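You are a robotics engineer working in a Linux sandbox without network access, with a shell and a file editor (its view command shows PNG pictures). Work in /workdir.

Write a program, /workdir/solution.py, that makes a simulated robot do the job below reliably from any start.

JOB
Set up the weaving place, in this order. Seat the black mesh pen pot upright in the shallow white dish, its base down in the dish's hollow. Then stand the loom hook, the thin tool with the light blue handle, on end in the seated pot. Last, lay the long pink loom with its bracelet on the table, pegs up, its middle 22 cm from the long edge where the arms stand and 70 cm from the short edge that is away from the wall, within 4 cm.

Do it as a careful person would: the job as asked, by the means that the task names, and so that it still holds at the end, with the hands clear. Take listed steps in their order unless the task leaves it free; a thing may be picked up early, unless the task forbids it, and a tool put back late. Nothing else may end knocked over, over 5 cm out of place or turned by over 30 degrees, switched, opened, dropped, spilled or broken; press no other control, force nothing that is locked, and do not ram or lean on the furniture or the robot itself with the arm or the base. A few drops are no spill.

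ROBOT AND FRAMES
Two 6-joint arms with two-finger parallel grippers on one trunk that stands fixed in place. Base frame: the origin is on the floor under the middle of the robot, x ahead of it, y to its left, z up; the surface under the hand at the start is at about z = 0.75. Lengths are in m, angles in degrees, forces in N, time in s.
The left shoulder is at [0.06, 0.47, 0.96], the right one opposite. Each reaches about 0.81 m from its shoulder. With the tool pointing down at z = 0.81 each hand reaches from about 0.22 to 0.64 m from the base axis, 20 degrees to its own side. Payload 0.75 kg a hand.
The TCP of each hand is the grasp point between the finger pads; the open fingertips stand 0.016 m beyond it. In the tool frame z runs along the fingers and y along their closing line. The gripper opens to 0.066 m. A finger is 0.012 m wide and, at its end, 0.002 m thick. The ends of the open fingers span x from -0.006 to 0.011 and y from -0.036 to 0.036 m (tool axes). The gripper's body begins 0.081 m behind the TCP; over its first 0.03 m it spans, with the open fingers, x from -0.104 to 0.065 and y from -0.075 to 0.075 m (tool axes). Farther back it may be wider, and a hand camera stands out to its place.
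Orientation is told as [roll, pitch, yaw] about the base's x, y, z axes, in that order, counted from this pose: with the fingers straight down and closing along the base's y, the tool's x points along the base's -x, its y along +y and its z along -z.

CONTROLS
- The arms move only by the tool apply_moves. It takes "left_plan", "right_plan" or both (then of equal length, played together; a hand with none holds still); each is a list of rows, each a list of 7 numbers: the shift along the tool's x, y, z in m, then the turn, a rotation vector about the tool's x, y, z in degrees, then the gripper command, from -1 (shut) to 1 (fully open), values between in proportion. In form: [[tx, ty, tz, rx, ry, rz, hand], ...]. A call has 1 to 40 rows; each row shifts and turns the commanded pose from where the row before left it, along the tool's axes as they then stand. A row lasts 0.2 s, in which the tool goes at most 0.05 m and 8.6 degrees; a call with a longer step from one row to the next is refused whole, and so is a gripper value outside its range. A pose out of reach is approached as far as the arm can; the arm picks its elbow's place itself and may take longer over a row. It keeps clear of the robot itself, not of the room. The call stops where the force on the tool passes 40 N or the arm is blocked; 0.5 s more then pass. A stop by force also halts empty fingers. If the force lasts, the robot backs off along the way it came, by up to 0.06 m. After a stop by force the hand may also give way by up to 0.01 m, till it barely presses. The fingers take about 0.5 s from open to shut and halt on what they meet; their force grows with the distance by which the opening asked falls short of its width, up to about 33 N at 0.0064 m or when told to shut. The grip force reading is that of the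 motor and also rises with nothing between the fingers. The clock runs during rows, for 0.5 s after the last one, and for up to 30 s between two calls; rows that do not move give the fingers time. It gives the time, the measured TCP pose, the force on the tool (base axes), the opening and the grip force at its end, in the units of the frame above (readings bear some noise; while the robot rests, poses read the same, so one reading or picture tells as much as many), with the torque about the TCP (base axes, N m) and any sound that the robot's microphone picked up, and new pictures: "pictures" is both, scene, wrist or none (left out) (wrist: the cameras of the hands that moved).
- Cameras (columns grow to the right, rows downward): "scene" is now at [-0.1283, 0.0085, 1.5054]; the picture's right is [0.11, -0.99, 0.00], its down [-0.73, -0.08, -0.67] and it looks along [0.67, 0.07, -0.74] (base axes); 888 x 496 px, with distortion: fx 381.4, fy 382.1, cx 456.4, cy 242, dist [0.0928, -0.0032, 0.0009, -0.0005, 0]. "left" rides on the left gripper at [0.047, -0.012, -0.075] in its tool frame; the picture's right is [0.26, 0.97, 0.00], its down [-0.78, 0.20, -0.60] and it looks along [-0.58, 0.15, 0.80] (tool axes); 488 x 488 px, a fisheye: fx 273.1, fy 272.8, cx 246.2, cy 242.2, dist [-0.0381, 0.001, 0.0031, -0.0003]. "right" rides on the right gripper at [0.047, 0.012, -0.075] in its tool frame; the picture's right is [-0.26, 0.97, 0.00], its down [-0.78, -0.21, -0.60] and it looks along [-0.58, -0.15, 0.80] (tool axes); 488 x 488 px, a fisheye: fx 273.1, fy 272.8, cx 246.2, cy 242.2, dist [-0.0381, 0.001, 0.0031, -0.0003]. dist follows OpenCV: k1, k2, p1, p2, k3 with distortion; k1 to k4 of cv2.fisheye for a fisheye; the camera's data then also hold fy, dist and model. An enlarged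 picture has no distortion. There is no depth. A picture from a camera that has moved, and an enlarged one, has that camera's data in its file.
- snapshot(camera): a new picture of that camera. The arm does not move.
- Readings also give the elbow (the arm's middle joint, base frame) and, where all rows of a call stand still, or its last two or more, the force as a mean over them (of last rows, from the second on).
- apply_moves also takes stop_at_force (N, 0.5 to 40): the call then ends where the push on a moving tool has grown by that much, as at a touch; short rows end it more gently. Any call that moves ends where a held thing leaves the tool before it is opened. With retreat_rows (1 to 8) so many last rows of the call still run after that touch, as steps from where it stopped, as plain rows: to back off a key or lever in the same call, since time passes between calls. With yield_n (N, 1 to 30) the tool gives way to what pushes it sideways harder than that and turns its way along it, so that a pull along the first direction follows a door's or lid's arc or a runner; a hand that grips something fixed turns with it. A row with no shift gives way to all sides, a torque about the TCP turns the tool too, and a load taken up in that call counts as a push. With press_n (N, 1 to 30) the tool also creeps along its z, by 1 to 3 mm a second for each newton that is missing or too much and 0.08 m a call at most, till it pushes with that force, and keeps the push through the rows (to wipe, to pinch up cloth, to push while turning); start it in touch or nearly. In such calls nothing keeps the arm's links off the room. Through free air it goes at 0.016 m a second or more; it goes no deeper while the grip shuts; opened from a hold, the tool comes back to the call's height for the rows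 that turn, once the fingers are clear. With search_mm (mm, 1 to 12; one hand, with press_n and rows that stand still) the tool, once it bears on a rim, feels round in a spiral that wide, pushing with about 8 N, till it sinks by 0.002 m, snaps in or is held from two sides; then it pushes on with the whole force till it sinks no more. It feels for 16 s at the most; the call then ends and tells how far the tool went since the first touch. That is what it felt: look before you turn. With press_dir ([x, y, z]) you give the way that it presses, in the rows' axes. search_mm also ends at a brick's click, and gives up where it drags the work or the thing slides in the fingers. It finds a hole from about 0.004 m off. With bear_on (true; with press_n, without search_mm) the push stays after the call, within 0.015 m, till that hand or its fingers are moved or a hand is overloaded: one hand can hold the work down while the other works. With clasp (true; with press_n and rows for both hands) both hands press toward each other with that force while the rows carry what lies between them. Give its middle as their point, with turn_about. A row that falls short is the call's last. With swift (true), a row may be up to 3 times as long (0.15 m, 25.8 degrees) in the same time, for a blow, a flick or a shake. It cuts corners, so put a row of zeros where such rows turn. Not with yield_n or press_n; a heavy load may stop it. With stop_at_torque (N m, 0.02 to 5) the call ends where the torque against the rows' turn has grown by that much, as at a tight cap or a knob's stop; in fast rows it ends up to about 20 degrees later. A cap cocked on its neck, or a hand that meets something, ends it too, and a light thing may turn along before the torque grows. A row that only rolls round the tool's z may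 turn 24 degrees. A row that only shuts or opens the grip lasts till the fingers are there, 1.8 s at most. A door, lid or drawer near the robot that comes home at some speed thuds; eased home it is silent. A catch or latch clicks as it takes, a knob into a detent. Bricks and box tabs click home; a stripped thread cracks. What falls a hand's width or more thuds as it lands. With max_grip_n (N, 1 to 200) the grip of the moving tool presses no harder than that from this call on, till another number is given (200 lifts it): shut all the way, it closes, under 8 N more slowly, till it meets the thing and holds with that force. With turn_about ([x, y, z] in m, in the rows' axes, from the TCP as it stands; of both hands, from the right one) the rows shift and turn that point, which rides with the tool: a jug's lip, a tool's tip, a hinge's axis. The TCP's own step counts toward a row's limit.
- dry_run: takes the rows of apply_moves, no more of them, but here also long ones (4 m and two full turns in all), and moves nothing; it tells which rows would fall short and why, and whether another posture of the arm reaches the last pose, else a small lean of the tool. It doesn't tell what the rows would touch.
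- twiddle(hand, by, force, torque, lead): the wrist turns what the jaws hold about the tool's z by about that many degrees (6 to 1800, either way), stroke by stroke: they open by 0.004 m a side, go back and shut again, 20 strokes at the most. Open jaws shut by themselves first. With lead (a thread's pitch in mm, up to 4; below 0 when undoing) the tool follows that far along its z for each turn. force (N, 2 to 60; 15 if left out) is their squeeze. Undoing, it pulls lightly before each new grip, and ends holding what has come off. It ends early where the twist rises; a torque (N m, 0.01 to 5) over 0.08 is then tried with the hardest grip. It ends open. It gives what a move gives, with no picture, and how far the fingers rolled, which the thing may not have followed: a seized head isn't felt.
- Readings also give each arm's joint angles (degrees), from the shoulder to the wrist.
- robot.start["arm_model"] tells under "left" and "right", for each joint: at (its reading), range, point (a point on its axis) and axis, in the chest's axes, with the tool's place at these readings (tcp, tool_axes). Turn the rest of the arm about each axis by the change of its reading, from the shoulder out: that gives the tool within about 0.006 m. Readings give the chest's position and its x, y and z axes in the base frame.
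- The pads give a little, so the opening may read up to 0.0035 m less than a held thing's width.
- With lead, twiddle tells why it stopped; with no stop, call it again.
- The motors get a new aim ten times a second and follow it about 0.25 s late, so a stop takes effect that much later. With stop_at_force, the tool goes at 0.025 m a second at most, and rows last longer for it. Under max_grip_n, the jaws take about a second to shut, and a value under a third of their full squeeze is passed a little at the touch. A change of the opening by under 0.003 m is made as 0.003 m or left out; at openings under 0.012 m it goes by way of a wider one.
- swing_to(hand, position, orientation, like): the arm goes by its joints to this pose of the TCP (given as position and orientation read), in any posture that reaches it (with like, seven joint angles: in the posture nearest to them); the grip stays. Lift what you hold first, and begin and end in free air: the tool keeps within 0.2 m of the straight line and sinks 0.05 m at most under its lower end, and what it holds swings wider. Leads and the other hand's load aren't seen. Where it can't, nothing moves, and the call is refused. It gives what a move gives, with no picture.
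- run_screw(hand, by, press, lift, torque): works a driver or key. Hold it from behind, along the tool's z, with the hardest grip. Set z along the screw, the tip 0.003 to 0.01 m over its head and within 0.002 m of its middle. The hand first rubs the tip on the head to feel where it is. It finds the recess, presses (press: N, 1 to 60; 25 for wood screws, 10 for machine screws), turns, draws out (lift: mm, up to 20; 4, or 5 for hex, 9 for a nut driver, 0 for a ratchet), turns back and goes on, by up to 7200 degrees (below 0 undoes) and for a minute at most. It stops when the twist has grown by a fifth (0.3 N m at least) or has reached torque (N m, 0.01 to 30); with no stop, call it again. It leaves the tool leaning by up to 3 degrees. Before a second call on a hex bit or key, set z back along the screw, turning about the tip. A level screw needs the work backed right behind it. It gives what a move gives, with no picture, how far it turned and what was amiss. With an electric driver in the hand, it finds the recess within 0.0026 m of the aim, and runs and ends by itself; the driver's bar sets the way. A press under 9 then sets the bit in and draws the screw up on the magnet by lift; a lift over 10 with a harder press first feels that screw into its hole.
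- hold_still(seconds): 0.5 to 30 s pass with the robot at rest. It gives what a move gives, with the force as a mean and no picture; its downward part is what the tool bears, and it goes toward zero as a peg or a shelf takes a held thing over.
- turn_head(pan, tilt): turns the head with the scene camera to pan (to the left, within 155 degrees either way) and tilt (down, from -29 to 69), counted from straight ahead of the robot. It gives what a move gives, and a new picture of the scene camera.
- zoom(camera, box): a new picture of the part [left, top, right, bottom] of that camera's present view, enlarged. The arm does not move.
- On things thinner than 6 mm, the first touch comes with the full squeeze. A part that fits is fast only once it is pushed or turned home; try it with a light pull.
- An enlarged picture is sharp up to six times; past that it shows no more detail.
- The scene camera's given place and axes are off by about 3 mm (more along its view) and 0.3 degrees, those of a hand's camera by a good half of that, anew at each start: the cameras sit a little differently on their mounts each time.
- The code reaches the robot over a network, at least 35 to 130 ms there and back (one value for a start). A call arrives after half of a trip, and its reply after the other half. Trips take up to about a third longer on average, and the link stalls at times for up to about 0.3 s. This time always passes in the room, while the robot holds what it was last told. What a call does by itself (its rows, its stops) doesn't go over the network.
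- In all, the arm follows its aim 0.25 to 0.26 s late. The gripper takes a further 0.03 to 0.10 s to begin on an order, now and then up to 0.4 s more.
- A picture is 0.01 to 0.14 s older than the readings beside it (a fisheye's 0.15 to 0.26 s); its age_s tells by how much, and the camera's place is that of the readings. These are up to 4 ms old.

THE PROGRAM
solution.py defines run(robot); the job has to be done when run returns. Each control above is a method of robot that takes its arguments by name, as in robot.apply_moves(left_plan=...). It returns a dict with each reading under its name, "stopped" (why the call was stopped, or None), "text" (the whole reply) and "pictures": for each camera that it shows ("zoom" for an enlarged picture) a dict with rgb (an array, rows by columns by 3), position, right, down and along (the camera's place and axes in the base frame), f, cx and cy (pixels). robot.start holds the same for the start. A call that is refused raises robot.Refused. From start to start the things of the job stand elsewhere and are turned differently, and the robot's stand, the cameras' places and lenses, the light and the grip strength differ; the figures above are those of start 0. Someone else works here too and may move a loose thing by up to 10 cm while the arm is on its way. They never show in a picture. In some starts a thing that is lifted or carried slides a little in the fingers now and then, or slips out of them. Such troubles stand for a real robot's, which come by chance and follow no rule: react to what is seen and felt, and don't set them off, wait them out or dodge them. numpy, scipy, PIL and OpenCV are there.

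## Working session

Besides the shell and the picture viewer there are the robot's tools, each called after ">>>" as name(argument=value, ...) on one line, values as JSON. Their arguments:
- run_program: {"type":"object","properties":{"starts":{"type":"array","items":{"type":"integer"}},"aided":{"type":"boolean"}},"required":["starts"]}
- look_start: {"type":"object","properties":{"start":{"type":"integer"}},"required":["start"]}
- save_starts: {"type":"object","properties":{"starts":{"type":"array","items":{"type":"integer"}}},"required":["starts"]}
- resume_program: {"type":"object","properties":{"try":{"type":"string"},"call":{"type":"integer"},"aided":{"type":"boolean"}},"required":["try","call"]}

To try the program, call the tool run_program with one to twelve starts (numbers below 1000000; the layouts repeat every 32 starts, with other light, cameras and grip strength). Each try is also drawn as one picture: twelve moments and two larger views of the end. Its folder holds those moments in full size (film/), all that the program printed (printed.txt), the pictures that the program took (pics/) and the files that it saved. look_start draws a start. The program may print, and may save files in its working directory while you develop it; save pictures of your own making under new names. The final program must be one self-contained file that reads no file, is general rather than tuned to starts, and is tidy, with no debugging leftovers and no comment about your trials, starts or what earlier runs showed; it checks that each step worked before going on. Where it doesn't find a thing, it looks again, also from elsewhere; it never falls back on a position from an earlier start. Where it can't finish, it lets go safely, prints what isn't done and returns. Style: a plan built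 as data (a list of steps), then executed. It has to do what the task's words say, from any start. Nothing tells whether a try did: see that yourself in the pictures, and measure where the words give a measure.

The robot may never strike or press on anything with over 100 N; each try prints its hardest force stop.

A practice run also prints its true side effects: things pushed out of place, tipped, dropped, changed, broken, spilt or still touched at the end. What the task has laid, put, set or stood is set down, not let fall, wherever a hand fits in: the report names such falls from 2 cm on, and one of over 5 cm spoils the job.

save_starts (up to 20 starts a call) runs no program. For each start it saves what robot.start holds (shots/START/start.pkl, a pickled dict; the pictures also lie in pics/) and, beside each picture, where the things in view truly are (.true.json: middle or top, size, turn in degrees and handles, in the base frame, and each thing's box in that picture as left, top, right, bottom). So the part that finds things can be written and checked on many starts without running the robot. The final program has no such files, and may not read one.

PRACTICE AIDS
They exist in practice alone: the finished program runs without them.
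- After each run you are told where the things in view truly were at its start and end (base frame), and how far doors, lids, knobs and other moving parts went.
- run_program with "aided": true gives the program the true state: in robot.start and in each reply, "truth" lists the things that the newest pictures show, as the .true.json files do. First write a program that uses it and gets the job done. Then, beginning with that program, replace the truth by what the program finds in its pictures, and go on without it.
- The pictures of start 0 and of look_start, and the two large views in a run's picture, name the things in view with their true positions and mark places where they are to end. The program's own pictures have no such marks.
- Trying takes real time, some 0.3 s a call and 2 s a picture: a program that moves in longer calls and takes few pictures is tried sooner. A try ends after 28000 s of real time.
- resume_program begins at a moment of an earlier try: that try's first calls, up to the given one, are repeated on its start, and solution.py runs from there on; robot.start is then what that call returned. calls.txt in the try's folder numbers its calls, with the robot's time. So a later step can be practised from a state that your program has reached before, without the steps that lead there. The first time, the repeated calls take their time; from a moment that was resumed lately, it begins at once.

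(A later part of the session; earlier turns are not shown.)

View /workdir/runs/031_start327/film.png

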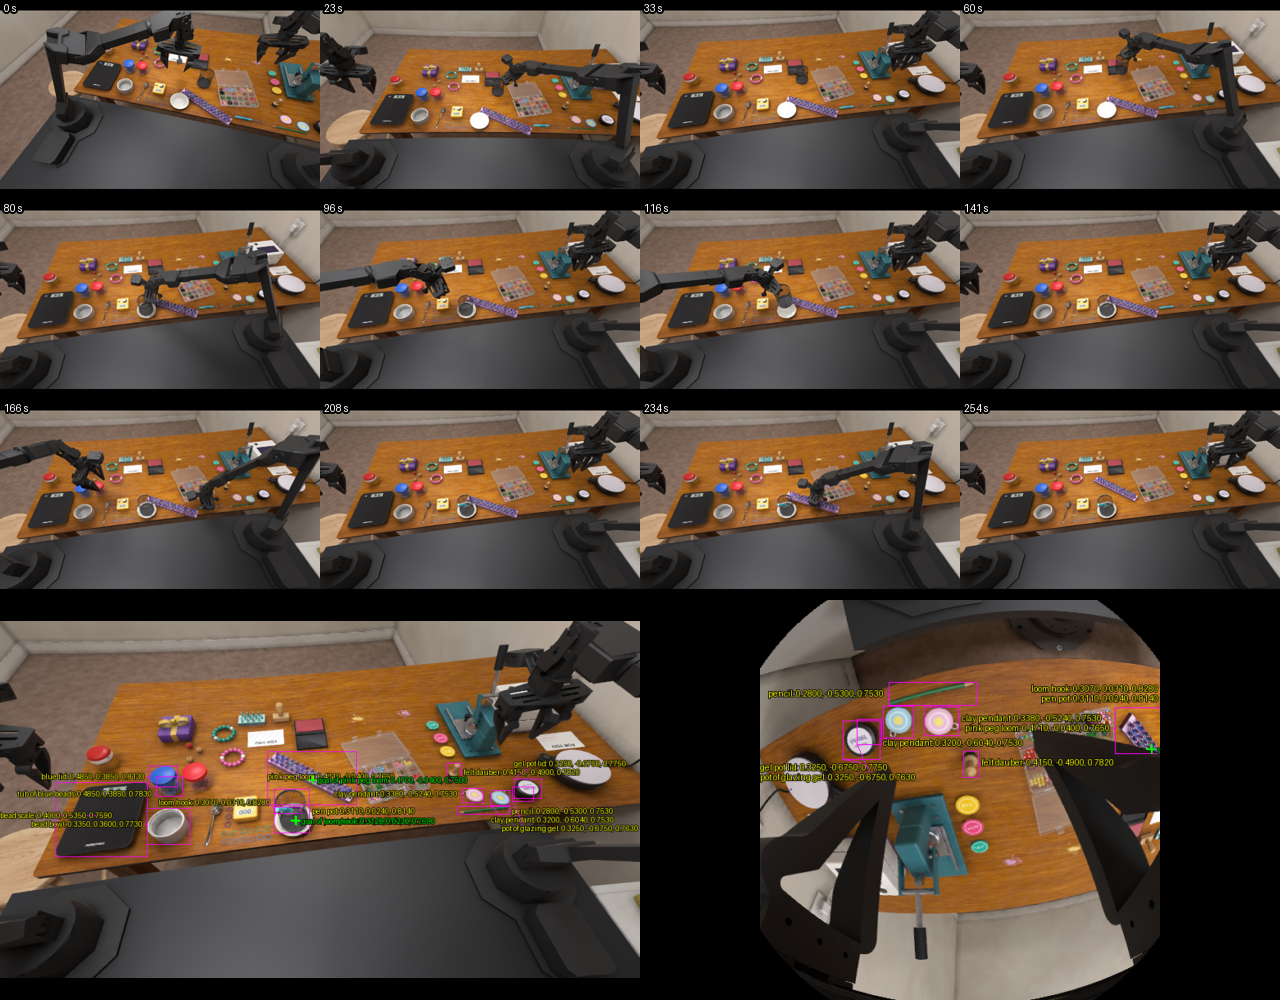

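View /workdir/runs/031_start353/film.png

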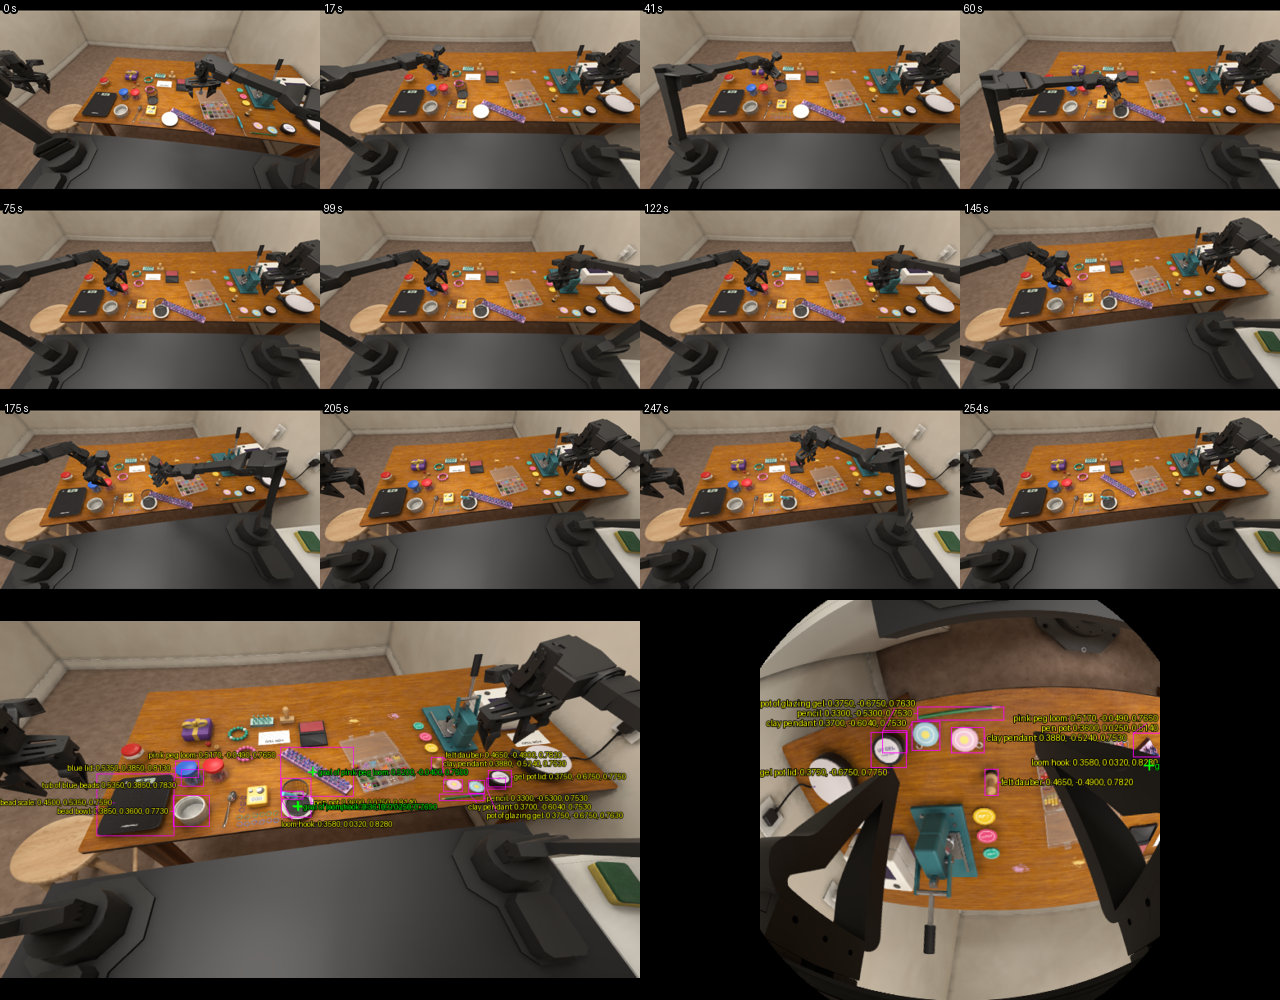

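View /workdir/v/a.png

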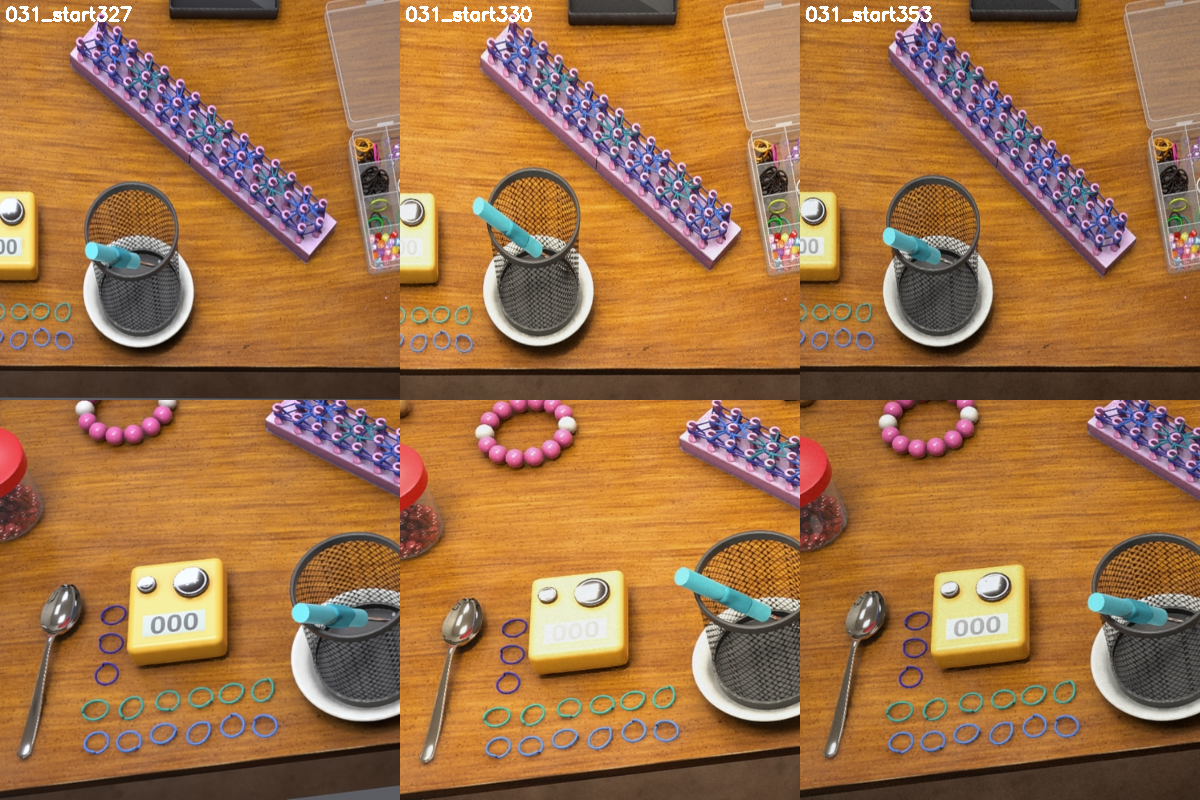

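>>> run_program(starts=[332,333,335,336,337,339,341,344,345,346,348,350])

```text
start 332: the program ran to its end; ended at 179 s after 127 calls; force stops 0; side effects: none; picture: runs/032_start332/film.png
truly, at the start (base frame, m): pen pot middle [0.575, 0.064, 0.799], turned 167.0 degrees; dish top [0.31, 0.025, 0.758], turned -90.0 degrees; loom hook middle [0.29, -0.352, 0.756], turned -90.0 degrees; pot top [0.575, 0.064, 0.754], turned 167.0 degrees; pink peg loom middle [0.32, -0.118, 0.765], turned -27.0 degrees; craft table top [0.53, -0.19, 0.75], turned -90.0 degrees; loom band middle [0.373, -0.253, 0.765], turned -106.0 degrees; loom band middle [0.371, -0.256, 0.764], turned -101.0 degrees; letter bead middle [0.353, -0.23, 0.762], turned -88.0 degrees; letter bead middle [0.366, -0.218, 0.762], turned -61.0 degrees; letter bead middle [0.368, -0.228, 0.762], turned -87.0 degrees; letter bead middle [0.348, -0.215, 0.761], turned 116.0 degrees; letter bead middle [0.354, -0.211, 0.761], turned -65.0 degrees; count key middle [0.384, 0.148, 0.78], slid to -0.0 (shut 0.0, open 0.002); loom band middle [0.357, -0.25, 0.761], turned -86.0 degrees; letter bead middle [0.379, -0.242, 0.761], turned -77.0 degrees
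truly, at the end (base frame, m): pen pot middle [0.31, 0.025, 0.814], turned 163.0 degrees; dish top [0.31, 0.025, 0.758], turned -90.0 degrees; loom hook middle [0.306, 0.028, 0.827], turned -50.0 degrees; pot top [0.311, 0.025, 0.769], turned 163.0 degrees; pink peg loom middle [0.469, -0.042, 0.765], turned -39.0 degrees; craft table top [0.53, -0.19, 0.75], turned -90.0 degrees; pencil middle [0.28, -0.53, 0.753], turned 180.0 degrees; felt dauber middle [0.415, -0.49, 0.782], turned -90.0 degrees; clay pendant middle [0.338, -0.524, 0.753], turned -30.0 degrees; bead bowl middle [0.335, 0.36, 0.773], turned -90.0 degrees; blue lid middle [0.485, 0.385, 0.813], turned -90.0 degrees; bead scale middle [0.4, 0.535, 0.759], turned 90.0 degrees; clay pendant middle [0.32, -0.604, 0.753], turned -130.0 degrees; gel pot lid middle [0.325, -0.675, 0.775], turned 90.0 degrees; tub of blue beads middle [0.485, 0.385, 0.783], turned -90.0 degrees; red lid middle [0.49, 0.3, 0.813], turned -90.0 degrees
truly, parts that move: count key slides from 0 (shut) to 2 (open) mm: -0 at the start, -0 to -0 on the way, -0 at the end; clear key slides from 0 (shut) to 2 (open) mm: -0 at the start, -0 to -0 on the way, -0 at the end; ink pad lid turns from 0 (shut) to 180 (open) degrees: 180 at the start, 180 to 180 on the way, 180 at the end
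Going to seat the pen pot in the dish.
Going to stand the loom hook in the pot.
Going to lay the loom in its place.

start 333: the program ran to its end; ended at 184 s after 125 calls; force stops 0; side effects: none; picture: runs/032_start333/film.png
truly, at the start (base frame, m): pen pot middle [0.618, 0.103, 0.799], turned 172.0 degrees; dish top [0.36, 0.025, 0.758], turned -90.0 degrees; loom hook middle [0.34, -0.352, 0.756], turned -90.0 degrees; pink peg loom middle [0.37, -0.118, 0.765], turned -27.0 degrees; craft table top [0.58, -0.19, 0.75], turned -90.0 degrees; starburst bracelet middle [0.37, -0.12, 0.774], turned -27.0 degrees; bead dish middle [0.36, 0.025, 0.762], turned -90.0 degrees; clear bead box middle [0.475, -0.295, 0.76], turned -80.0 degrees; rubber band middle [0.325, 0.102, 0.751]; rubber band middle [0.354, 0.102, 0.751]; bead scale middle [0.45, 0.535, 0.759], turned 90.0 degrees; rubber band middle [0.328, 0.124, 0.751]; rubber band middle [0.354, 0.124, 0.751]; bead scale tare button middle [0.536, 0.59, 0.769], slid to -0.0 (shut 0.0, open 0.002); count key middle [0.434, 0.148, 0.78], slid to -0.0 (shut 0.0, open 0.002); rubber band middle [0.353, 0.146, 0.751]
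truly, at the end (base frame, m): pen pot middle [0.361, 0.025, 0.814], turned 147.0 degrees; dish top [0.361, 0.025, 0.758], turned -90.0 degrees; loom hook middle [0.362, 0.032, 0.828], turned -57.0 degrees; pot top [0.361, 0.024, 0.769], turned 147.0 degrees; pink peg loom middle [0.519, -0.039, 0.765], turned -33.0 degrees; craft table top [0.58, -0.19, 0.75], turned -90.0 degrees; pencil middle [0.33, -0.53, 0.753], turned 180.0 degrees; clay pendant middle [0.388, -0.524, 0.753], turned -30.0 degrees; bead bowl middle [0.385, 0.36, 0.773], turned -90.0 degrees; felt dauber middle [0.465, -0.49, 0.782], turned -90.0 degrees; clay pendant middle [0.37, -0.604, 0.753], turned -130.0 degrees; bead scale middle [0.45, 0.535, 0.759], turned 90.0 degrees; gel pot lid middle [0.375, -0.675, 0.775], turned 90.0 degrees; blue lid middle [0.535, 0.385, 0.813], turned -90.0 degrees; pot of glazing gel middle [0.375, -0.675, 0.763], turned 90.0 degrees; tub of blue beads middle [0.535, 0.385, 0.783], turned -90.0 degrees
truly, parts that move: bead scale tare button slides from 0 (shut) to 2 (open) mm: -0 at the start, -0 to -0 on the way, -0 at the end; count key slides from 0 (shut) to 2 (open) mm: -0 at the start, -0 to -0 on the way, -0 at the end; clear key slides from 0 (shut) to 2 (open) mm: -0 at the start, -0 to -0 on the way, -0 at the end; ink pad lid turns from 0 (shut) to 180 (open) degrees: 180 at the start, 180 to 180 on the way, 180 at the end
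Going to seat the pen pot in the dish.
Going to stand the loom hook in the pot.
Going to lay the loom in its place.

start 335: the program ran to its end; ended at 209 s after 145 calls; force stops 0; side effects: none; picture: runs/032_start335/film.png
truly, at the start (base frame, m): pen pot middle [0.594, -0.017, 0.799], turned 16.0 degrees; dish top [0.36, 0.025, 0.758], turned -90.0 degrees; loom hook middle [0.336, -0.37, 0.756], turned 81.0 degrees; pot top [0.594, -0.017, 0.754], turned 16.0 degrees; pink peg loom middle [0.37, -0.118, 0.765], turned -27.0 degrees; craft table top [0.58, -0.19, 0.75], turned -90.0 degrees; count key middle [0.434, 0.148, 0.78], slid to -0.0 (shut 0.0, open 0.002); clear key middle [0.436, 0.18, 0.78], slid to -0.0 (shut 0.0, open 0.002); rubber band middle [0.328, 0.124, 0.751]; rubber band middle [0.325, 0.102, 0.751]; rubber band middle [0.354, 0.124, 0.751]; rubber band middle [0.354, 0.102, 0.751]; band counter middle [0.42, 0.16, 0.764], turned 90.0 degrees; rubber band middle [0.353, 0.145, 0.751]; rubber band middle [0.326, 0.147, 0.751]; bead dish middle [0.36, 0.025, 0.762], turned -90.0 degrees
truly, at the end (base frame, m): pen pot middle [0.36, 0.025, 0.814], turned -5.0 degrees; dish top [0.36, 0.025, 0.758], turned -90.0 degrees; loom hook middle [0.357, 0.031, 0.828], turned -54.0 degrees; pot top [0.363, 0.023, 0.769], turned -5.0 degrees; pink peg loom middle [0.521, -0.042, 0.765], turned -39.0 degrees; craft table top [0.58, -0.19, 0.75], turned -90.0 degrees; pencil middle [0.33, -0.53, 0.753], turned 180.0 degrees; clay pendant middle [0.388, -0.524, 0.753], turned -30.0 degrees; bead bowl middle [0.385, 0.36, 0.773], turned -90.0 degrees; felt dauber middle [0.465, -0.49, 0.782], turned -90.0 degrees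; clay pendant middle [0.37, -0.604, 0.753], turned -130.0 degrees; bead scale middle [0.45, 0.535, 0.759], turned 90.0 degrees; gel pot lid middle [0.375, -0.675, 0.775], turned 90.0 degrees; blue lid middle [0.535, 0.385, 0.813], turned -90.0 degrees; pot of glazing gel middle [0.375, -0.675, 0.763], turned 90.0 degrees; tub of blue beads middle [0.535, 0.385, 0.783], turned -90.0 degrees
truly, parts that move: count key slides from 0 (shut) to 2 (open) mm: -0 at the start, -0 to -0 on the way, -0 at the end; clear key slides from 0 (shut) to 2 (open) mm: -0 at the start, -0 to -0 on the way, -0 at the end; ink pad lid turns from 0 (shut) to 180 (open) degrees: 180 at the start, 180 to 180 on the way, 180 at the end; bead box lid turns from 0 (shut) to 186 (open) degrees: 186 at the start, 186 to 186 on the way, 186 at the end
Going to seat the pen pot in the dish.
Trouble: the pot is no longer where it was
Going to seat the pen pot in the dish.
Going to stand the loom hook in the pot.
Going to lay the loom in its place.

start 336: the program ran to its end; ended at 180 s after 126 calls; force stops 0; side effects: none; picture: runs/032_start336/film.png
truly, at the start (base frame, m): pen pot middle [0.545, -0.009, 0.799], turned -62.0 degrees; dish top [0.36, 0.025, 0.758], turned -90.0 degrees; loom hook middle [0.335, -0.358, 0.756], turned 104.0 degrees; pot top [0.545, -0.009, 0.754], turned -62.0 degrees; pink peg loom middle [0.37, -0.118, 0.765], turned -27.0 degrees; craft table top [0.58, -0.19, 0.75], turned -90.0 degrees; starburst bracelet middle [0.37, -0.12, 0.774], turned -27.0 degrees; bead scale middle [0.45, 0.535, 0.759], turned 90.0 degrees; clear bead box middle [0.475, -0.295, 0.76], turned -80.0 degrees; bead scale tare button middle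 [0.536, 0.59, 0.769], slid to -0.0 (shut 0.0, open 0.002); bead dish middle [0.36, 0.025, 0.762], turned -90.0 degrees; bead box lid middle [0.614, -0.27, 0.759], turned to 186.0 degrees (shut 0.0, open 186.0); dial middle [0.66, 0.59, 0.798], turned to 0.0 degrees (shut 0.0, open 355.0); blue lid middle [0.535, 0.385, 0.813], turned -90.0 degrees; felt dauber middle [0.465, -0.49, 0.782], turned -90.0 degrees; kitchen timer middle [0.66, 0.59, 0.767], turned 90.0 degrees
truly, at the end (base frame, m): pen pot middle [0.361, 0.026, 0.814], turned -40.0 degrees; dish top [0.361, 0.026, 0.758], turned -90.0 degrees; loom hook middle [0.356, 0.03, 0.828], turned -40.0 degrees; pot top [0.361, 0.026, 0.769], turned -40.0 degrees; pink peg loom middle [0.518, -0.041, 0.765], turned -39.0 degrees; craft table top [0.58, -0.19, 0.75], turned -90.0 degrees; pencil middle [0.33, -0.53, 0.753], turned 180.0 degrees; clay pendant middle [0.388, -0.524, 0.753], turned -30.0 degrees; bead bowl middle [0.385, 0.36, 0.773], turned -90.0 degrees; felt dauber middle [0.465, -0.49, 0.782], turned -90.0 degrees; clay pendant middle [0.37, -0.604, 0.753], turned -130.0 degrees; bead scale middle [0.45, 0.535, 0.759], turned 90.0 degrees; gel pot lid middle [0.375, -0.675, 0.775], turned 90.0 degrees; blue lid middle [0.535, 0.385, 0.813], turned -90.0 degrees; pot of glazing gel middle [0.375, -0.675, 0.763], turned 90.0 degrees; tub of blue beads middle [0.535, 0.385, 0.783], turned -90.0 degrees
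truly, parts that move: bead scale tare button slides from 0 (shut) to 2 (open) mm: -0 at the start, -0 to -0 on the way, -0 at the end; bead box lid turns from 0 (shut) to 186 (open) degrees: 186 at the start, 186 to 186 on the way, 186 at the end; dial turns from 0 (shut) to 355 (open) degrees: 0 at the start, 0 to 0 on the way, 0 at the end; ink pad lid turns from 0 (shut) to 180 (open) degrees: 180 at the start, 180 to 180 on the way, 180 at the end; count key slides from 0 (shut) to 2 (open) mm: -0 at the start, -0 to -0 on the way, -0 at the end; clear key slides from 0 (shut) to 2 (open) mm: -0 at the start, -0 to -0 on the way, -0 at the end
Going to seat the pen pot in the dish.
Going to stand the loom hook in the pot.
Going to lay the loom in its place.

start 337: the program ran to its end; ended at 178 s after 127 calls; force stops 0; side effects: none; picture: runs/032_start337/film.png
truly, at the start (base frame, m): pen pot middle [0.487, -0.068, 0.799], turned -11.0 degrees; dish top [0.31, -0.025, 0.758], turned -90.0 degrees; loom hook middle [0.29, -0.402, 0.756], turned -90.0 degrees; pink peg loom middle [0.32, -0.168, 0.765], turned -27.0 degrees; craft table top [0.53, -0.24, 0.75], turned -90.0 degrees; count key middle [0.384, 0.098, 0.78], slid to -0.0 (shut 0.0, open 0.002); bead dish middle [0.31, -0.025, 0.762], turned -90.0 degrees; clear key middle [0.386, 0.13, 0.78], slid to -0.0 (shut 0.0, open 0.002); band counter middle [0.37, 0.11, 0.764], turned 90.0 degrees; rubber band middle [0.304, 0.052, 0.751]; rubber band middle [0.304, 0.074, 0.751]; rubber band middle [0.275, 0.052, 0.751]; rubber band middle [0.278, 0.074, 0.751]; rubber band middle [0.303, 0.095, 0.751]; rubber band middle [0.276, 0.097, 0.751]; rubber band middle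 [0.303, 0.119, 0.751]
truly, at the end (base frame, m): pen pot middle [0.312, -0.024, 0.814], turned 7.0 degrees; dish top [0.312, -0.024, 0.758], turned -90.0 degrees; loom hook middle [0.309, -0.018, 0.828], turned -39.0 degrees; pot top [0.312, -0.023, 0.769], turned 7.0 degrees; pink peg loom middle [0.469, -0.09, 0.765], turned -35.0 degrees; craft table top [0.53, -0.24, 0.75], turned -90.0 degrees; felt dauber middle [0.415, -0.54, 0.782], turned -90.0 degrees; bead scale middle [0.4, 0.485, 0.759], turned 90.0 degrees; pencil middle [0.28, -0.58, 0.753], turned 180.0 degrees; clay pendant middle [0.338, -0.574, 0.753], turned -30.0 degrees; bead bowl middle [0.335, 0.31, 0.773], turned -90.0 degrees; blue lid middle [0.485, 0.335, 0.813], turned -90.0 degrees; clear bead box middle [0.425, -0.345, 0.76], turned -80.0 degrees; clay pendant middle [0.32, -0.654, 0.753], turned -130.0 degrees; bead scale tare button middle [0.486, 0.54, 0.769], slid to -0.0 (shut 0.0, open 0.002); letter bead middle [0.348, -0.265, 0.761], turned 116.0 degrees
truly, parts that move: count key slides from 0 (shut) to 2 (open) mm: -0 at the start, -0 to -0 on the way, -0 at the end; clear key slides from 0 (shut) to 2 (open) mm: -0 at the start, -0 to -0 on the way, -0 at the end; ink pad lid turns from 0 (shut) to 180 (open) degrees: 180 at the start, 180 to 180 on the way, 180 at the end; bead scale tare button slides from 0 (shut) to 2 (open) mm: -0 at the start, -0 to -0 on the way, -0 at the end
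Going to seat the pen pot in the dish.
Going to stand the loom hook in the pot.
Going to lay the loom in its place.

start 339: the program ran to its end; ended at 210 s after 144 calls; force stops 0; side effects: none; picture: runs/032_start339/film.png
truly, at the start (base frame, m): pen pot middle [0.495, -0.021, 0.799], turned 17.0 degrees; dish top [0.31, 0.025, 0.758], turned -90.0 degrees; loom hook middle [0.29, -0.352, 0.756], turned -90.0 degrees; pot top [0.495, -0.021, 0.754], turned 17.0 degrees; pink peg loom middle [0.32, -0.118, 0.765], turned -27.0 degrees; craft table top [0.53, -0.19, 0.75], turned -90.0 degrees; count key middle [0.384, 0.148, 0.78], slid to -0.0 (shut 0.0, open 0.002); clear key middle [0.386, 0.18, 0.78], slid to -0.0 (shut 0.0, open 0.002); band counter middle [0.37, 0.16, 0.764], turned 90.0 degrees; rubber band middle [0.304, 0.102, 0.751]; rubber band middle [0.304, 0.124, 0.751]; rubber band middle [0.303, 0.146, 0.751]; bead dish middle [0.31, 0.025, 0.762], turned -90.0 degrees; rubber band middle [0.278, 0.124, 0.751]; rubber band middle [0.275, 0.102, 0.751]; rubber band middle [0.303, 0.169, 0.751]
truly, at the end (base frame, m): pen pot middle [0.31, 0.025, 0.814], turned 36.0 degrees; dish top [0.31, 0.026, 0.758], turned -89.0 degrees; loom hook middle [0.303, 0.026, 0.828], turned -28.0 degrees; pot top [0.309, 0.026, 0.769], turned 36.0 degrees; pink peg loom middle [0.469, -0.044, 0.765], turned -41.0 degrees; craft table top [0.53, -0.19, 0.75], turned -90.0 degrees; pencil middle [0.28, -0.53, 0.753], turned 180.0 degrees; felt dauber middle [0.415, -0.49, 0.782], turned -90.0 degrees; clay pendant middle [0.338, -0.524, 0.753], turned -30.0 degrees; bead bowl middle [0.335, 0.36, 0.773], turned -90.0 degrees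; bead scale middle [0.4, 0.535, 0.759], turned 90.0 degrees; blue lid middle [0.485, 0.385, 0.813], turned -90.0 degrees; clay pendant middle [0.32, -0.604, 0.753], turned -130.0 degrees; gel pot lid middle [0.325, -0.675, 0.775], turned 90.0 degrees; tub of blue beads middle [0.485, 0.385, 0.783], turned -90.0 degrees; press lever middle [0.592, -0.62, 0.94], turned to -0.0 degrees (shut 0.0, open 62.0)
truly, parts that move: count key slides from 0 (shut) to 2 (open) mm: -0 at the start, -0 to -0 on the way, -0 at the end; clear key slides from 0 (shut) to 2 (open) mm: -0 at the start, -0 to -0 on the way, -0 at the end; ink pad lid turns from 0 (shut) to 180 (open) degrees: 180 at the start, 180 to 180 on the way, 180 at the end; press lever turns from 0 (shut) to 62 (open) degrees: -0 at the start, -0 to -0 on the way, -0 at the end
Going to seat the pen pot in the dish.
Trouble: the pot is no longer where it was
Going to seat the pen pot in the dish.
Going to stand the loom hook in the pot.
Going to lay the loom in its place.

start 341: the program ran to its end; ended at 216 s after 150 calls; force stops 0; side effects: none; picture: runs/032_start341/film.png
truly, at the start (base frame, m): pen pot middle [0.54, 0.018, 0.799], turned -51.0 degrees; dish top [0.31, 0.025, 0.758], turned -90.0 degrees; loom hook middle [0.311, -0.393, 0.756], turned -94.0 degrees; pot top [0.54, 0.018, 0.754], turned -51.0 degrees; pink peg loom middle [0.32, -0.118, 0.765], turned -27.0 degrees; craft table top [0.53, -0.19, 0.75], turned -90.0 degrees; count key middle [0.384, 0.148, 0.78], slid to -0.0 (shut 0.0, open 0.002); clear key middle [0.386, 0.18, 0.78], slid to -0.0 (shut 0.0, open 0.002); band counter middle [0.37, 0.16, 0.764], turned 90.0 degrees; bead dish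 middle [0.31, 0.025, 0.762], turned -90.0 degrees; rubber band middle [0.304, 0.102, 0.751]; rubber band middle [0.304, 0.124, 0.751]; rubber band middle [0.275, 0.102, 0.751]; rubber band middle [0.303, 0.146, 0.751]; rubber band middle [0.278, 0.124, 0.751]; rubber band middle [0.303, 0.169, 0.751]
truly, at the end (base frame, m): pen pot middle [0.31, 0.025, 0.814], turned -75.0 degrees; dish top [0.31, 0.025, 0.758], turned -91.0 degrees; loom hook middle [0.304, 0.021, 0.828], turned 14.0 degrees; pot top [0.312, 0.026, 0.769], turned -75.0 degrees; pink peg loom middle [0.472, -0.042, 0.765], turned -43.0 degrees; craft table top [0.53, -0.19, 0.75], turned -90.0 degrees; pencil middle [0.28, -0.53, 0.753], turned 180.0 degrees; felt dauber middle [0.415, -0.49, 0.782], turned -90.0 degrees; clay pendant middle [0.338, -0.524, 0.753], turned -30.0 degrees; bead bowl middle [0.335, 0.36, 0.773], turned -90.0 degrees; bead scale middle [0.4, 0.535, 0.759], turned 90.0 degrees; blue lid middle [0.485, 0.385, 0.813], turned -90.0 degrees; clay pendant middle [0.32, -0.604, 0.753], turned -130.0 degrees; gel pot lid middle [0.325, -0.675, 0.775], turned 90.0 degrees; tub of blue beads middle [0.485, 0.385, 0.783], turned -90.0 degrees; pot of glazing gel middle [0.325, -0.675, 0.763], turned 90.0 degrees
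truly, parts that move: count key slides from 0 (shut) to 2 (open) mm: -0 at the start, -0 to -0 on the way, -0 at the end; clear key slides from 0 (shut) to 2 (open) mm: -0 at the start, -0 to -0 on the way, -0 at the end; ink pad lid turns from 0 (shut) to 180 (open) degrees: 180 at the start, 180 to 180 on the way, 180 at the end; press lever turns from 0 (shut) to 62 (open) degrees: -0 at the start, -0 to -0 on the way, -0 at the end
Going to seat the pen pot in the dish.
Going to stand the loom hook in the pot.
Trouble: the fingers missed the hook
Going to stand the loom hook in the pot.
Going to lay the loom in its place.

start 344: the program ran to its end; ended at 181 s after 125 calls; force stops 0; side effects: none; picture: runs/032_start344/film.png
truly, at the start (base frame, m): pen pot middle [0.579, 0.035, 0.799], turned -61.0 degrees; dish top [0.36, 0.025, 0.758], turned -90.0 degrees; loom hook middle [0.36, -0.377, 0.756], turned 91.0 degrees; pot top [0.579, 0.035, 0.754], turned -61.0 degrees; pink peg loom middle [0.37, -0.118, 0.765], turned -27.0 degrees; craft table top [0.58, -0.19, 0.75], turned -90.0 degrees; count key middle [0.434, 0.148, 0.78], slid to -0.0 (shut 0.0, open 0.002); clear key middle [0.436, 0.18, 0.78], slid to -0.0 (shut 0.0, open 0.002); rubber band middle [0.328, 0.124, 0.751]; rubber band middle [0.354, 0.124, 0.751]; rubber band middle [0.325, 0.102, 0.751]; rubber band middle [0.326, 0.147, 0.751]; rubber band middle [0.354, 0.102, 0.751]; rubber band middle [0.353, 0.145, 0.751]; band counter middle [0.42, 0.16, 0.764], turned 90.0 degrees; rubber band middle [0.328, 0.171, 0.751]
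truly, at the end (base frame, m): pen pot middle [0.359, 0.026, 0.814], turned -62.0 degrees; dish top [0.359, 0.026, 0.758], turned -90.0 degrees; loom hook middle [0.355, 0.019, 0.828], turned 17.0 degrees; pot top [0.359, 0.026, 0.769], turned -62.0 degrees; pink peg loom middle [0.52, -0.042, 0.765], turned -38.0 degrees; craft table top [0.58, -0.19, 0.75], turned -90.0 degrees; pencil middle [0.33, -0.53, 0.753], turned 180.0 degrees; clay pendant middle [0.388, -0.524, 0.753], turned -30.0 degrees; bead bowl middle [0.385, 0.36, 0.773], turned -90.0 degrees; felt dauber middle [0.465, -0.49, 0.782], turned -90.0 degrees; clay pendant middle [0.37, -0.604, 0.753], turned -130.0 degrees; bead scale middle [0.45, 0.535, 0.759], turned 90.0 degrees; blue lid middle [0.535, 0.385, 0.813], turned -90.0 degrees; gel pot lid middle [0.375, -0.675, 0.775], turned 90.0 degrees; pot of glazing gel middle [0.375, -0.675, 0.763], turned 90.0 degrees; tub of blue beads middle [0.535, 0.385, 0.783], turned -90.0 degrees
truly, parts that move: count key slides from 0 (shut) to 2 (open) mm: -0 at the start, -0 to -0 on the way, -0 at the end; clear key slides from 0 (shut) to 2 (open) mm: -0 at the start, -0 to -0 on the way, -0 at the end; ink pad lid turns from 0 (shut) to 180 (open) degrees: 180 at the start, 180 to 180 on the way, 180 at the end
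Going to seat the pen pot in the dish.
Going to stand the loom hook in the pot.
Going to lay the loom in its place.

start 345: the program ran to its end; ended at 177 s after 126 calls; force stops 0; side effects: none; picture: runs/032_start345/film.png
truly, at the start (base frame, m): pen pot middle [0.656, 0.089, 0.799], turned 170.0 degrees; dish top [0.41, 0.025, 0.758], turned -90.0 degrees; loom hook middle [0.39, -0.352, 0.756], turned -90.0 degrees; pot top [0.656, 0.089, 0.754], turned 170.0 degrees; pink peg loom middle [0.42, -0.118, 0.765], turned -27.0 degrees; craft table top [0.63, -0.19, 0.75], turned -90.0 degrees; rubber band middle [0.376, 0.147, 0.751]; rubber band middle [0.378, 0.124, 0.751]; rubber band middle [0.378, 0.171, 0.751]; rubber band middle [0.375, 0.102, 0.751]; rubber band middle [0.375, 0.194, 0.751]; rubber band middle [0.404, 0.124, 0.751]; rubber band middle [0.404, 0.102, 0.751]; rubber band middle [0.377, 0.217, 0.751]; count key middle [0.484, 0.148, 0.78], slid to -0.0 (shut 0.0, open 0.002); clear key middle [0.486, 0.18, 0.78], slid to -0.0 (shut 0.0, open 0.002)
truly, at the end (base frame, m): pen pot middle [0.412, 0.024, 0.814], turned 147.0 degrees; dish top [0.412, 0.024, 0.758], turned -91.0 degrees; loom hook middle [0.41, 0.03, 0.828], turned -57.0 degrees; pot top [0.413, 0.025, 0.769], turned 147.0 degrees; pink peg loom middle [0.567, -0.045, 0.765], turned -39.0 degrees; craft table top [0.63, -0.19, 0.75], turned -90.0 degrees; pencil middle [0.38, -0.53, 0.753], turned 180.0 degrees; bead bowl middle [0.435, 0.36, 0.773], turned -90.0 degrees; clay pendant middle [0.438, -0.525, 0.753], turned -30.0 degrees; clay pendant middle [0.42, -0.604, 0.753], turned -130.0 degrees; felt dauber middle [0.515,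 -0.49, 0.782], turned -90.0 degrees; bead scale middle [0.5, 0.535, 0.759], turned 90.0 degrees; gel pot lid middle [0.425, -0.675, 0.775], turned 90.0 degrees; pot of glazing gel middle [0.425, -0.675, 0.763], turned 90.0 degrees; blue lid middle [0.585, 0.385, 0.813], turned -90.0 degrees; rubber band middle [0.377, 0.217, 0.751]
truly, parts that move: count key slides from 0 (shut) to 2 (open) mm: -0 at the start, -0 to -0 on the way, -0 at the end; clear key slides from 0 (shut) to 2 (open) mm: -0 at the start, -0 to -0 on the way, -0 at the end; ink pad lid turns from 0 (shut) to 180 (open) degrees: 180 at the start, 180 to 180 on the way, 180 at the end
Going to seat the pen pot in the dish.
Going to stand the loom hook in the pot.
Going to lay the loom in its place.

start 346: the program ran to its end; ended at 495 s after 318 calls; force stops 0; side effects: none; picture: runs/032_start346/film.png
truly, at the start (base frame, m): pen pot middle [0.594, -0.091, 0.799], turned -50.0 degrees; dish top [0.41, 0.025, 0.758], turned -90.0 degrees; loom hook middle [0.373, -0.368, 0.756], turned -96.0 degrees; pot top [0.594, -0.091, 0.754], turned -50.0 degrees; pink peg loom middle [0.42, -0.118, 0.765], turned -27.0 degrees; craft table top [0.63, -0.19, 0.75], turned -90.0 degrees; bead dish middle [0.41, 0.025, 0.762], turned -90.0 degrees; rubber band middle [0.375, 0.102, 0.751]; rubber band middle [0.404, 0.102, 0.751]; rubber band middle [0.378, 0.124, 0.751]; rubber band middle [0.404, 0.124, 0.751]; rubber band middle [0.376, 0.147, 0.751]; rubber band middle [0.403, 0.146, 0.751]; count key middle [0.484, 0.148, 0.78], slid to -0.0 (shut 0.0, open 0.002); rubber band middle [0.378, 0.171, 0.751]; rubber band middle [0.403, 0.169, 0.751]
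truly, at the end (base frame, m): pen pot middle [0.411, 0.026, 0.814], turned -23.0 degrees; dish top [0.411, 0.026, 0.758], turned -90.0 degrees; loom hook middle [0.406, 0.029, 0.828], turned -55.0 degrees; pot top [0.414, 0.024, 0.769], turned -23.0 degrees; pink peg loom middle [0.571, -0.041, 0.765], turned -40.0 degrees; craft table top [0.63, -0.19, 0.75], turned -90.0 degrees; pencil middle [0.38, -0.531, 0.753], turned 179.0 degrees; clay pendant middle [0.438, -0.524, 0.753], turned -30.0 degrees; bead bowl middle [0.435, 0.36, 0.773], turned -90.0 degrees; clay pendant middle [0.42, -0.604, 0.753], turned -130.0 degrees; felt dauber middle [0.515, -0.49, 0.782], turned -90.0 degrees; bead scale middle [0.5, 0.535, 0.759], turned 90.0 degrees; gel pot lid middle [0.425, -0.675, 0.775], turned 90.0 degrees; pot of glazing gel middle [0.425, -0.675, 0.763], turned 90.0 degrees; blue lid middle [0.585, 0.385, 0.813], turned -90.0 degrees; rubber band middle [0.377, 0.217, 0.751]
truly, parts that move: count key slides from 0 (shut) to 2 (open) mm: -0 at the start, -0 to -0 on the way, -0 at the end; clear key slides from 0 (shut) to 2 (open) mm: -0 at the start, -0 to -0 on the way, -0 at the end
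Going to seat the pen pot in the dish.
Going to stand the loom hook in the pot.
Trouble: the hook is no longer where it was
Going to stand the loom hook in the pot.
Trouble: the right arm stopped: stopped in row 4 (right hand): the held thing left the tool; the commanded pose is now the measured one
Going to stand the loom hook in the pot.
Trouble: the fingers missed the hook
Going to stand the loom hook in the pot.
Trouble: the fingers missed the hook
Going to stand the loom hook in the pot.
Trouble: the fingers missed the hook
Going to stand the loom hook in the pot.
Trouble: the right arm stopped: stopped in row 5 (right hand): the held thing left the tool; the commanded pose is now the measured one
Going to stand the loom hook in the pot.
Trouble: the right arm stopped: stopped in row 9 (right hand): the held thing left the tool; the commanded pose is now the measured one
Going to stand the loom hook in the pot.
Going to lay the loom in its place.

start 348: the program ran to its end; ended at 178 s after 126 calls; force stops 0; side effects: none; picture: runs/032_start348/film.png
truly, at the start (base frame, m): pen pot middle [0.474, 0.15, 0.799], turned 81.0 degrees; dish top [0.31, 0.025, 0.758], turned -90.0 degrees; loom hook middle [0.294, -0.355, 0.756], turned 90.0 degrees; pot top [0.474, 0.15, 0.754], turned 81.0 degrees; pink peg loom middle [0.32, -0.118, 0.765], turned -27.0 degrees; craft table top [0.53, -0.19, 0.75], turned -90.0 degrees; count key middle [0.384, 0.148, 0.78], slid to -0.0 (shut 0.0, open 0.002); clear key middle [0.386, 0.18, 0.78], slid to -0.0 (shut 0.0, open 0.002); band counter middle [0.37, 0.16, 0.764], turned 90.0 degrees; rubber band middle [0.304, 0.124, 0.751]; rubber band middle [0.304, 0.102, 0.751]; rubber band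 middle [0.303, 0.146, 0.751]; rubber band middle [0.278, 0.124, 0.751]; rubber band middle [0.275, 0.102, 0.751]; rubber band middle [0.303, 0.169, 0.751]; bead dish middle [0.31, 0.025, 0.762], turned -90.0 degrees
truly, at the end (base frame, m): pen pot middle [0.311, 0.025, 0.814], turned 53.0 degrees; dish top [0.311, 0.025, 0.758], turned -90.0 degrees; loom hook middle [0.303, 0.026, 0.827], turned -42.0 degrees; pot top [0.313, 0.026, 0.769], turned 53.0 degrees; pink peg loom middle [0.471, -0.039, 0.765], turned -39.0 degrees; craft table top [0.53, -0.19, 0.75], turned -90.0 degrees; pencil middle [0.28, -0.53, 0.753], turned 180.0 degrees; felt dauber middle [0.415, -0.49, 0.782], turned -90.0 degrees; bead bowl middle [0.335, 0.36, 0.773], turned -90.0 degrees; clay pendant middle [0.338, -0.524, 0.753], turned -30.0 degrees; blue lid middle [0.485, 0.385, 0.813], turned -90.0 degrees; bead scale middle [0.4, 0.535, 0.759], turned 90.0 degrees; clay pendant middle [0.32, -0.604, 0.753], turned -130.0 degrees; gel pot lid middle [0.325, -0.675, 0.775], turned 90.0 degrees; tub of blue beads middle [0.485, 0.385, 0.783], turned -90.0 degrees; red lid middle [0.49, 0.3, 0.813], turned -90.0 degrees
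truly, parts that move: count key slides from 0 (shut) to 2 (open) mm: -0 at the start, -0 to -0 on the way, -0 at the end; clear key slides from 0 (shut) to 2 (open) mm: -0 at the start, -0 to -0 on the way, -0 at the end; press lever turns from 0 (shut) to 62 (open) degrees: -0 at the start, -0 to -0 on the way, -0 at the end
Going to seat the pen pot in the dish.
Going to stand the loom hook in the pot.
Going to lay the loom in its place.

start 350: the program ran to its end; ended at 184 s after 125 calls; force stops 0; side effects: none; picture: runs/032_start350/film.png
truly, at the start (base frame, m): pen pot middle [0.595, 0.081, 0.799], turned -15.0 degrees; dish top [0.36, 0.025, 0.758], turned -90.0 degrees; loom hook middle [0.34, -0.352, 0.756], turned -90.0 degrees; pink peg loom middle [0.37, -0.118, 0.765], turned -27.0 degrees; craft table top [0.58, -0.19, 0.75], turned -90.0 degrees; starburst bracelet middle [0.37, -0.12, 0.774], turned -27.0 degrees; bead scale middle [0.45, 0.535, 0.759], turned 90.0 degrees; bead scale tare button middle [0.536, 0.59, 0.769], slid to -0.0 (shut 0.0, open 0.002); bead dish middle [0.36, 0.025, 0.762], turned -90.0 degrees; clear bead box middle [0.475, -0.295, 0.76], turned -80.0 degrees; dial middle [0.66, 0.59, 0.798], turned to 0.0 degrees (shut 0.0, open 355.0); blue lid middle [0.535, 0.385, 0.813], turned -90.0 degrees; kitchen timer middle [0.66, 0.59, 0.767], turned 90.0 degrees; rubber band middle [0.325, 0.102, 0.751]; rubber band middle [0.354, 0.102, 0.751]; bead bowl middle [0.385, 0.36, 0.773], turned -90.0 degrees
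truly, at the end (base frame, m): pen pot middle [0.36, 0.024, 0.814], turned -36.0 degrees; dish top [0.36, 0.024, 0.758], turned -91.0 degrees; loom hook middle [0.356, 0.028, 0.828], turned -51.0 degrees; pot top [0.361, 0.023, 0.769], turned -36.0 degrees; pink peg loom middle [0.516, -0.038, 0.765], turned -35.0 degrees; craft table top [0.58, -0.19, 0.75], turned -90.0 degrees; pencil middle [0.33, -0.53, 0.753], turned 180.0 degrees; clay pendant middle [0.388, -0.524, 0.753], turned -30.0 degrees; bead bowl middle [0.385, 0.36, 0.773], turned -90.0 degrees; felt dauber middle [0.465, -0.49, 0.782], turned -90.0 degrees; clay pendant middle [0.37, -0.604, 0.753], turned -130.0 degrees; bead scale middle [0.45, 0.535, 0.759], turned 90.0 degrees; gel pot lid middle [0.375, -0.675, 0.775], turned 90.0 degrees; blue lid middle [0.535, 0.385, 0.813], turned -90.0 degrees; pot of glazing gel middle [0.375, -0.675, 0.763], turned 90.0 degrees; tub of blue beads middle [0.535, 0.385, 0.783], turned -90.0 degrees
truly, parts that move: bead scale tare button slides from 0 (shut) to 2 (open) mm: -0 at the start, -0 to -0 on the way, -0 at the end; dial turns from 0 (shut) to 355 (open) degrees: 0 at the start, 0 to 0 on the way, 0 at the end; clear key slides from 0 (shut) to 2 (open) mm: -0 at the start, -0 to -0 on the way, -0 at the end; count key slides from 0 (shut) to 2 (open) mm: -0 at the start, -0 to -0 on the way, -0 at the end; ink pad lid turns from 0 (shut) to 180 (open) degrees: 180 at the start, 180 to 180 on the way, 180 at the end
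Going to seat the pen pot in the dish.
Going to stand the loom hook in the pot.
Going to lay the loom in its place.
```

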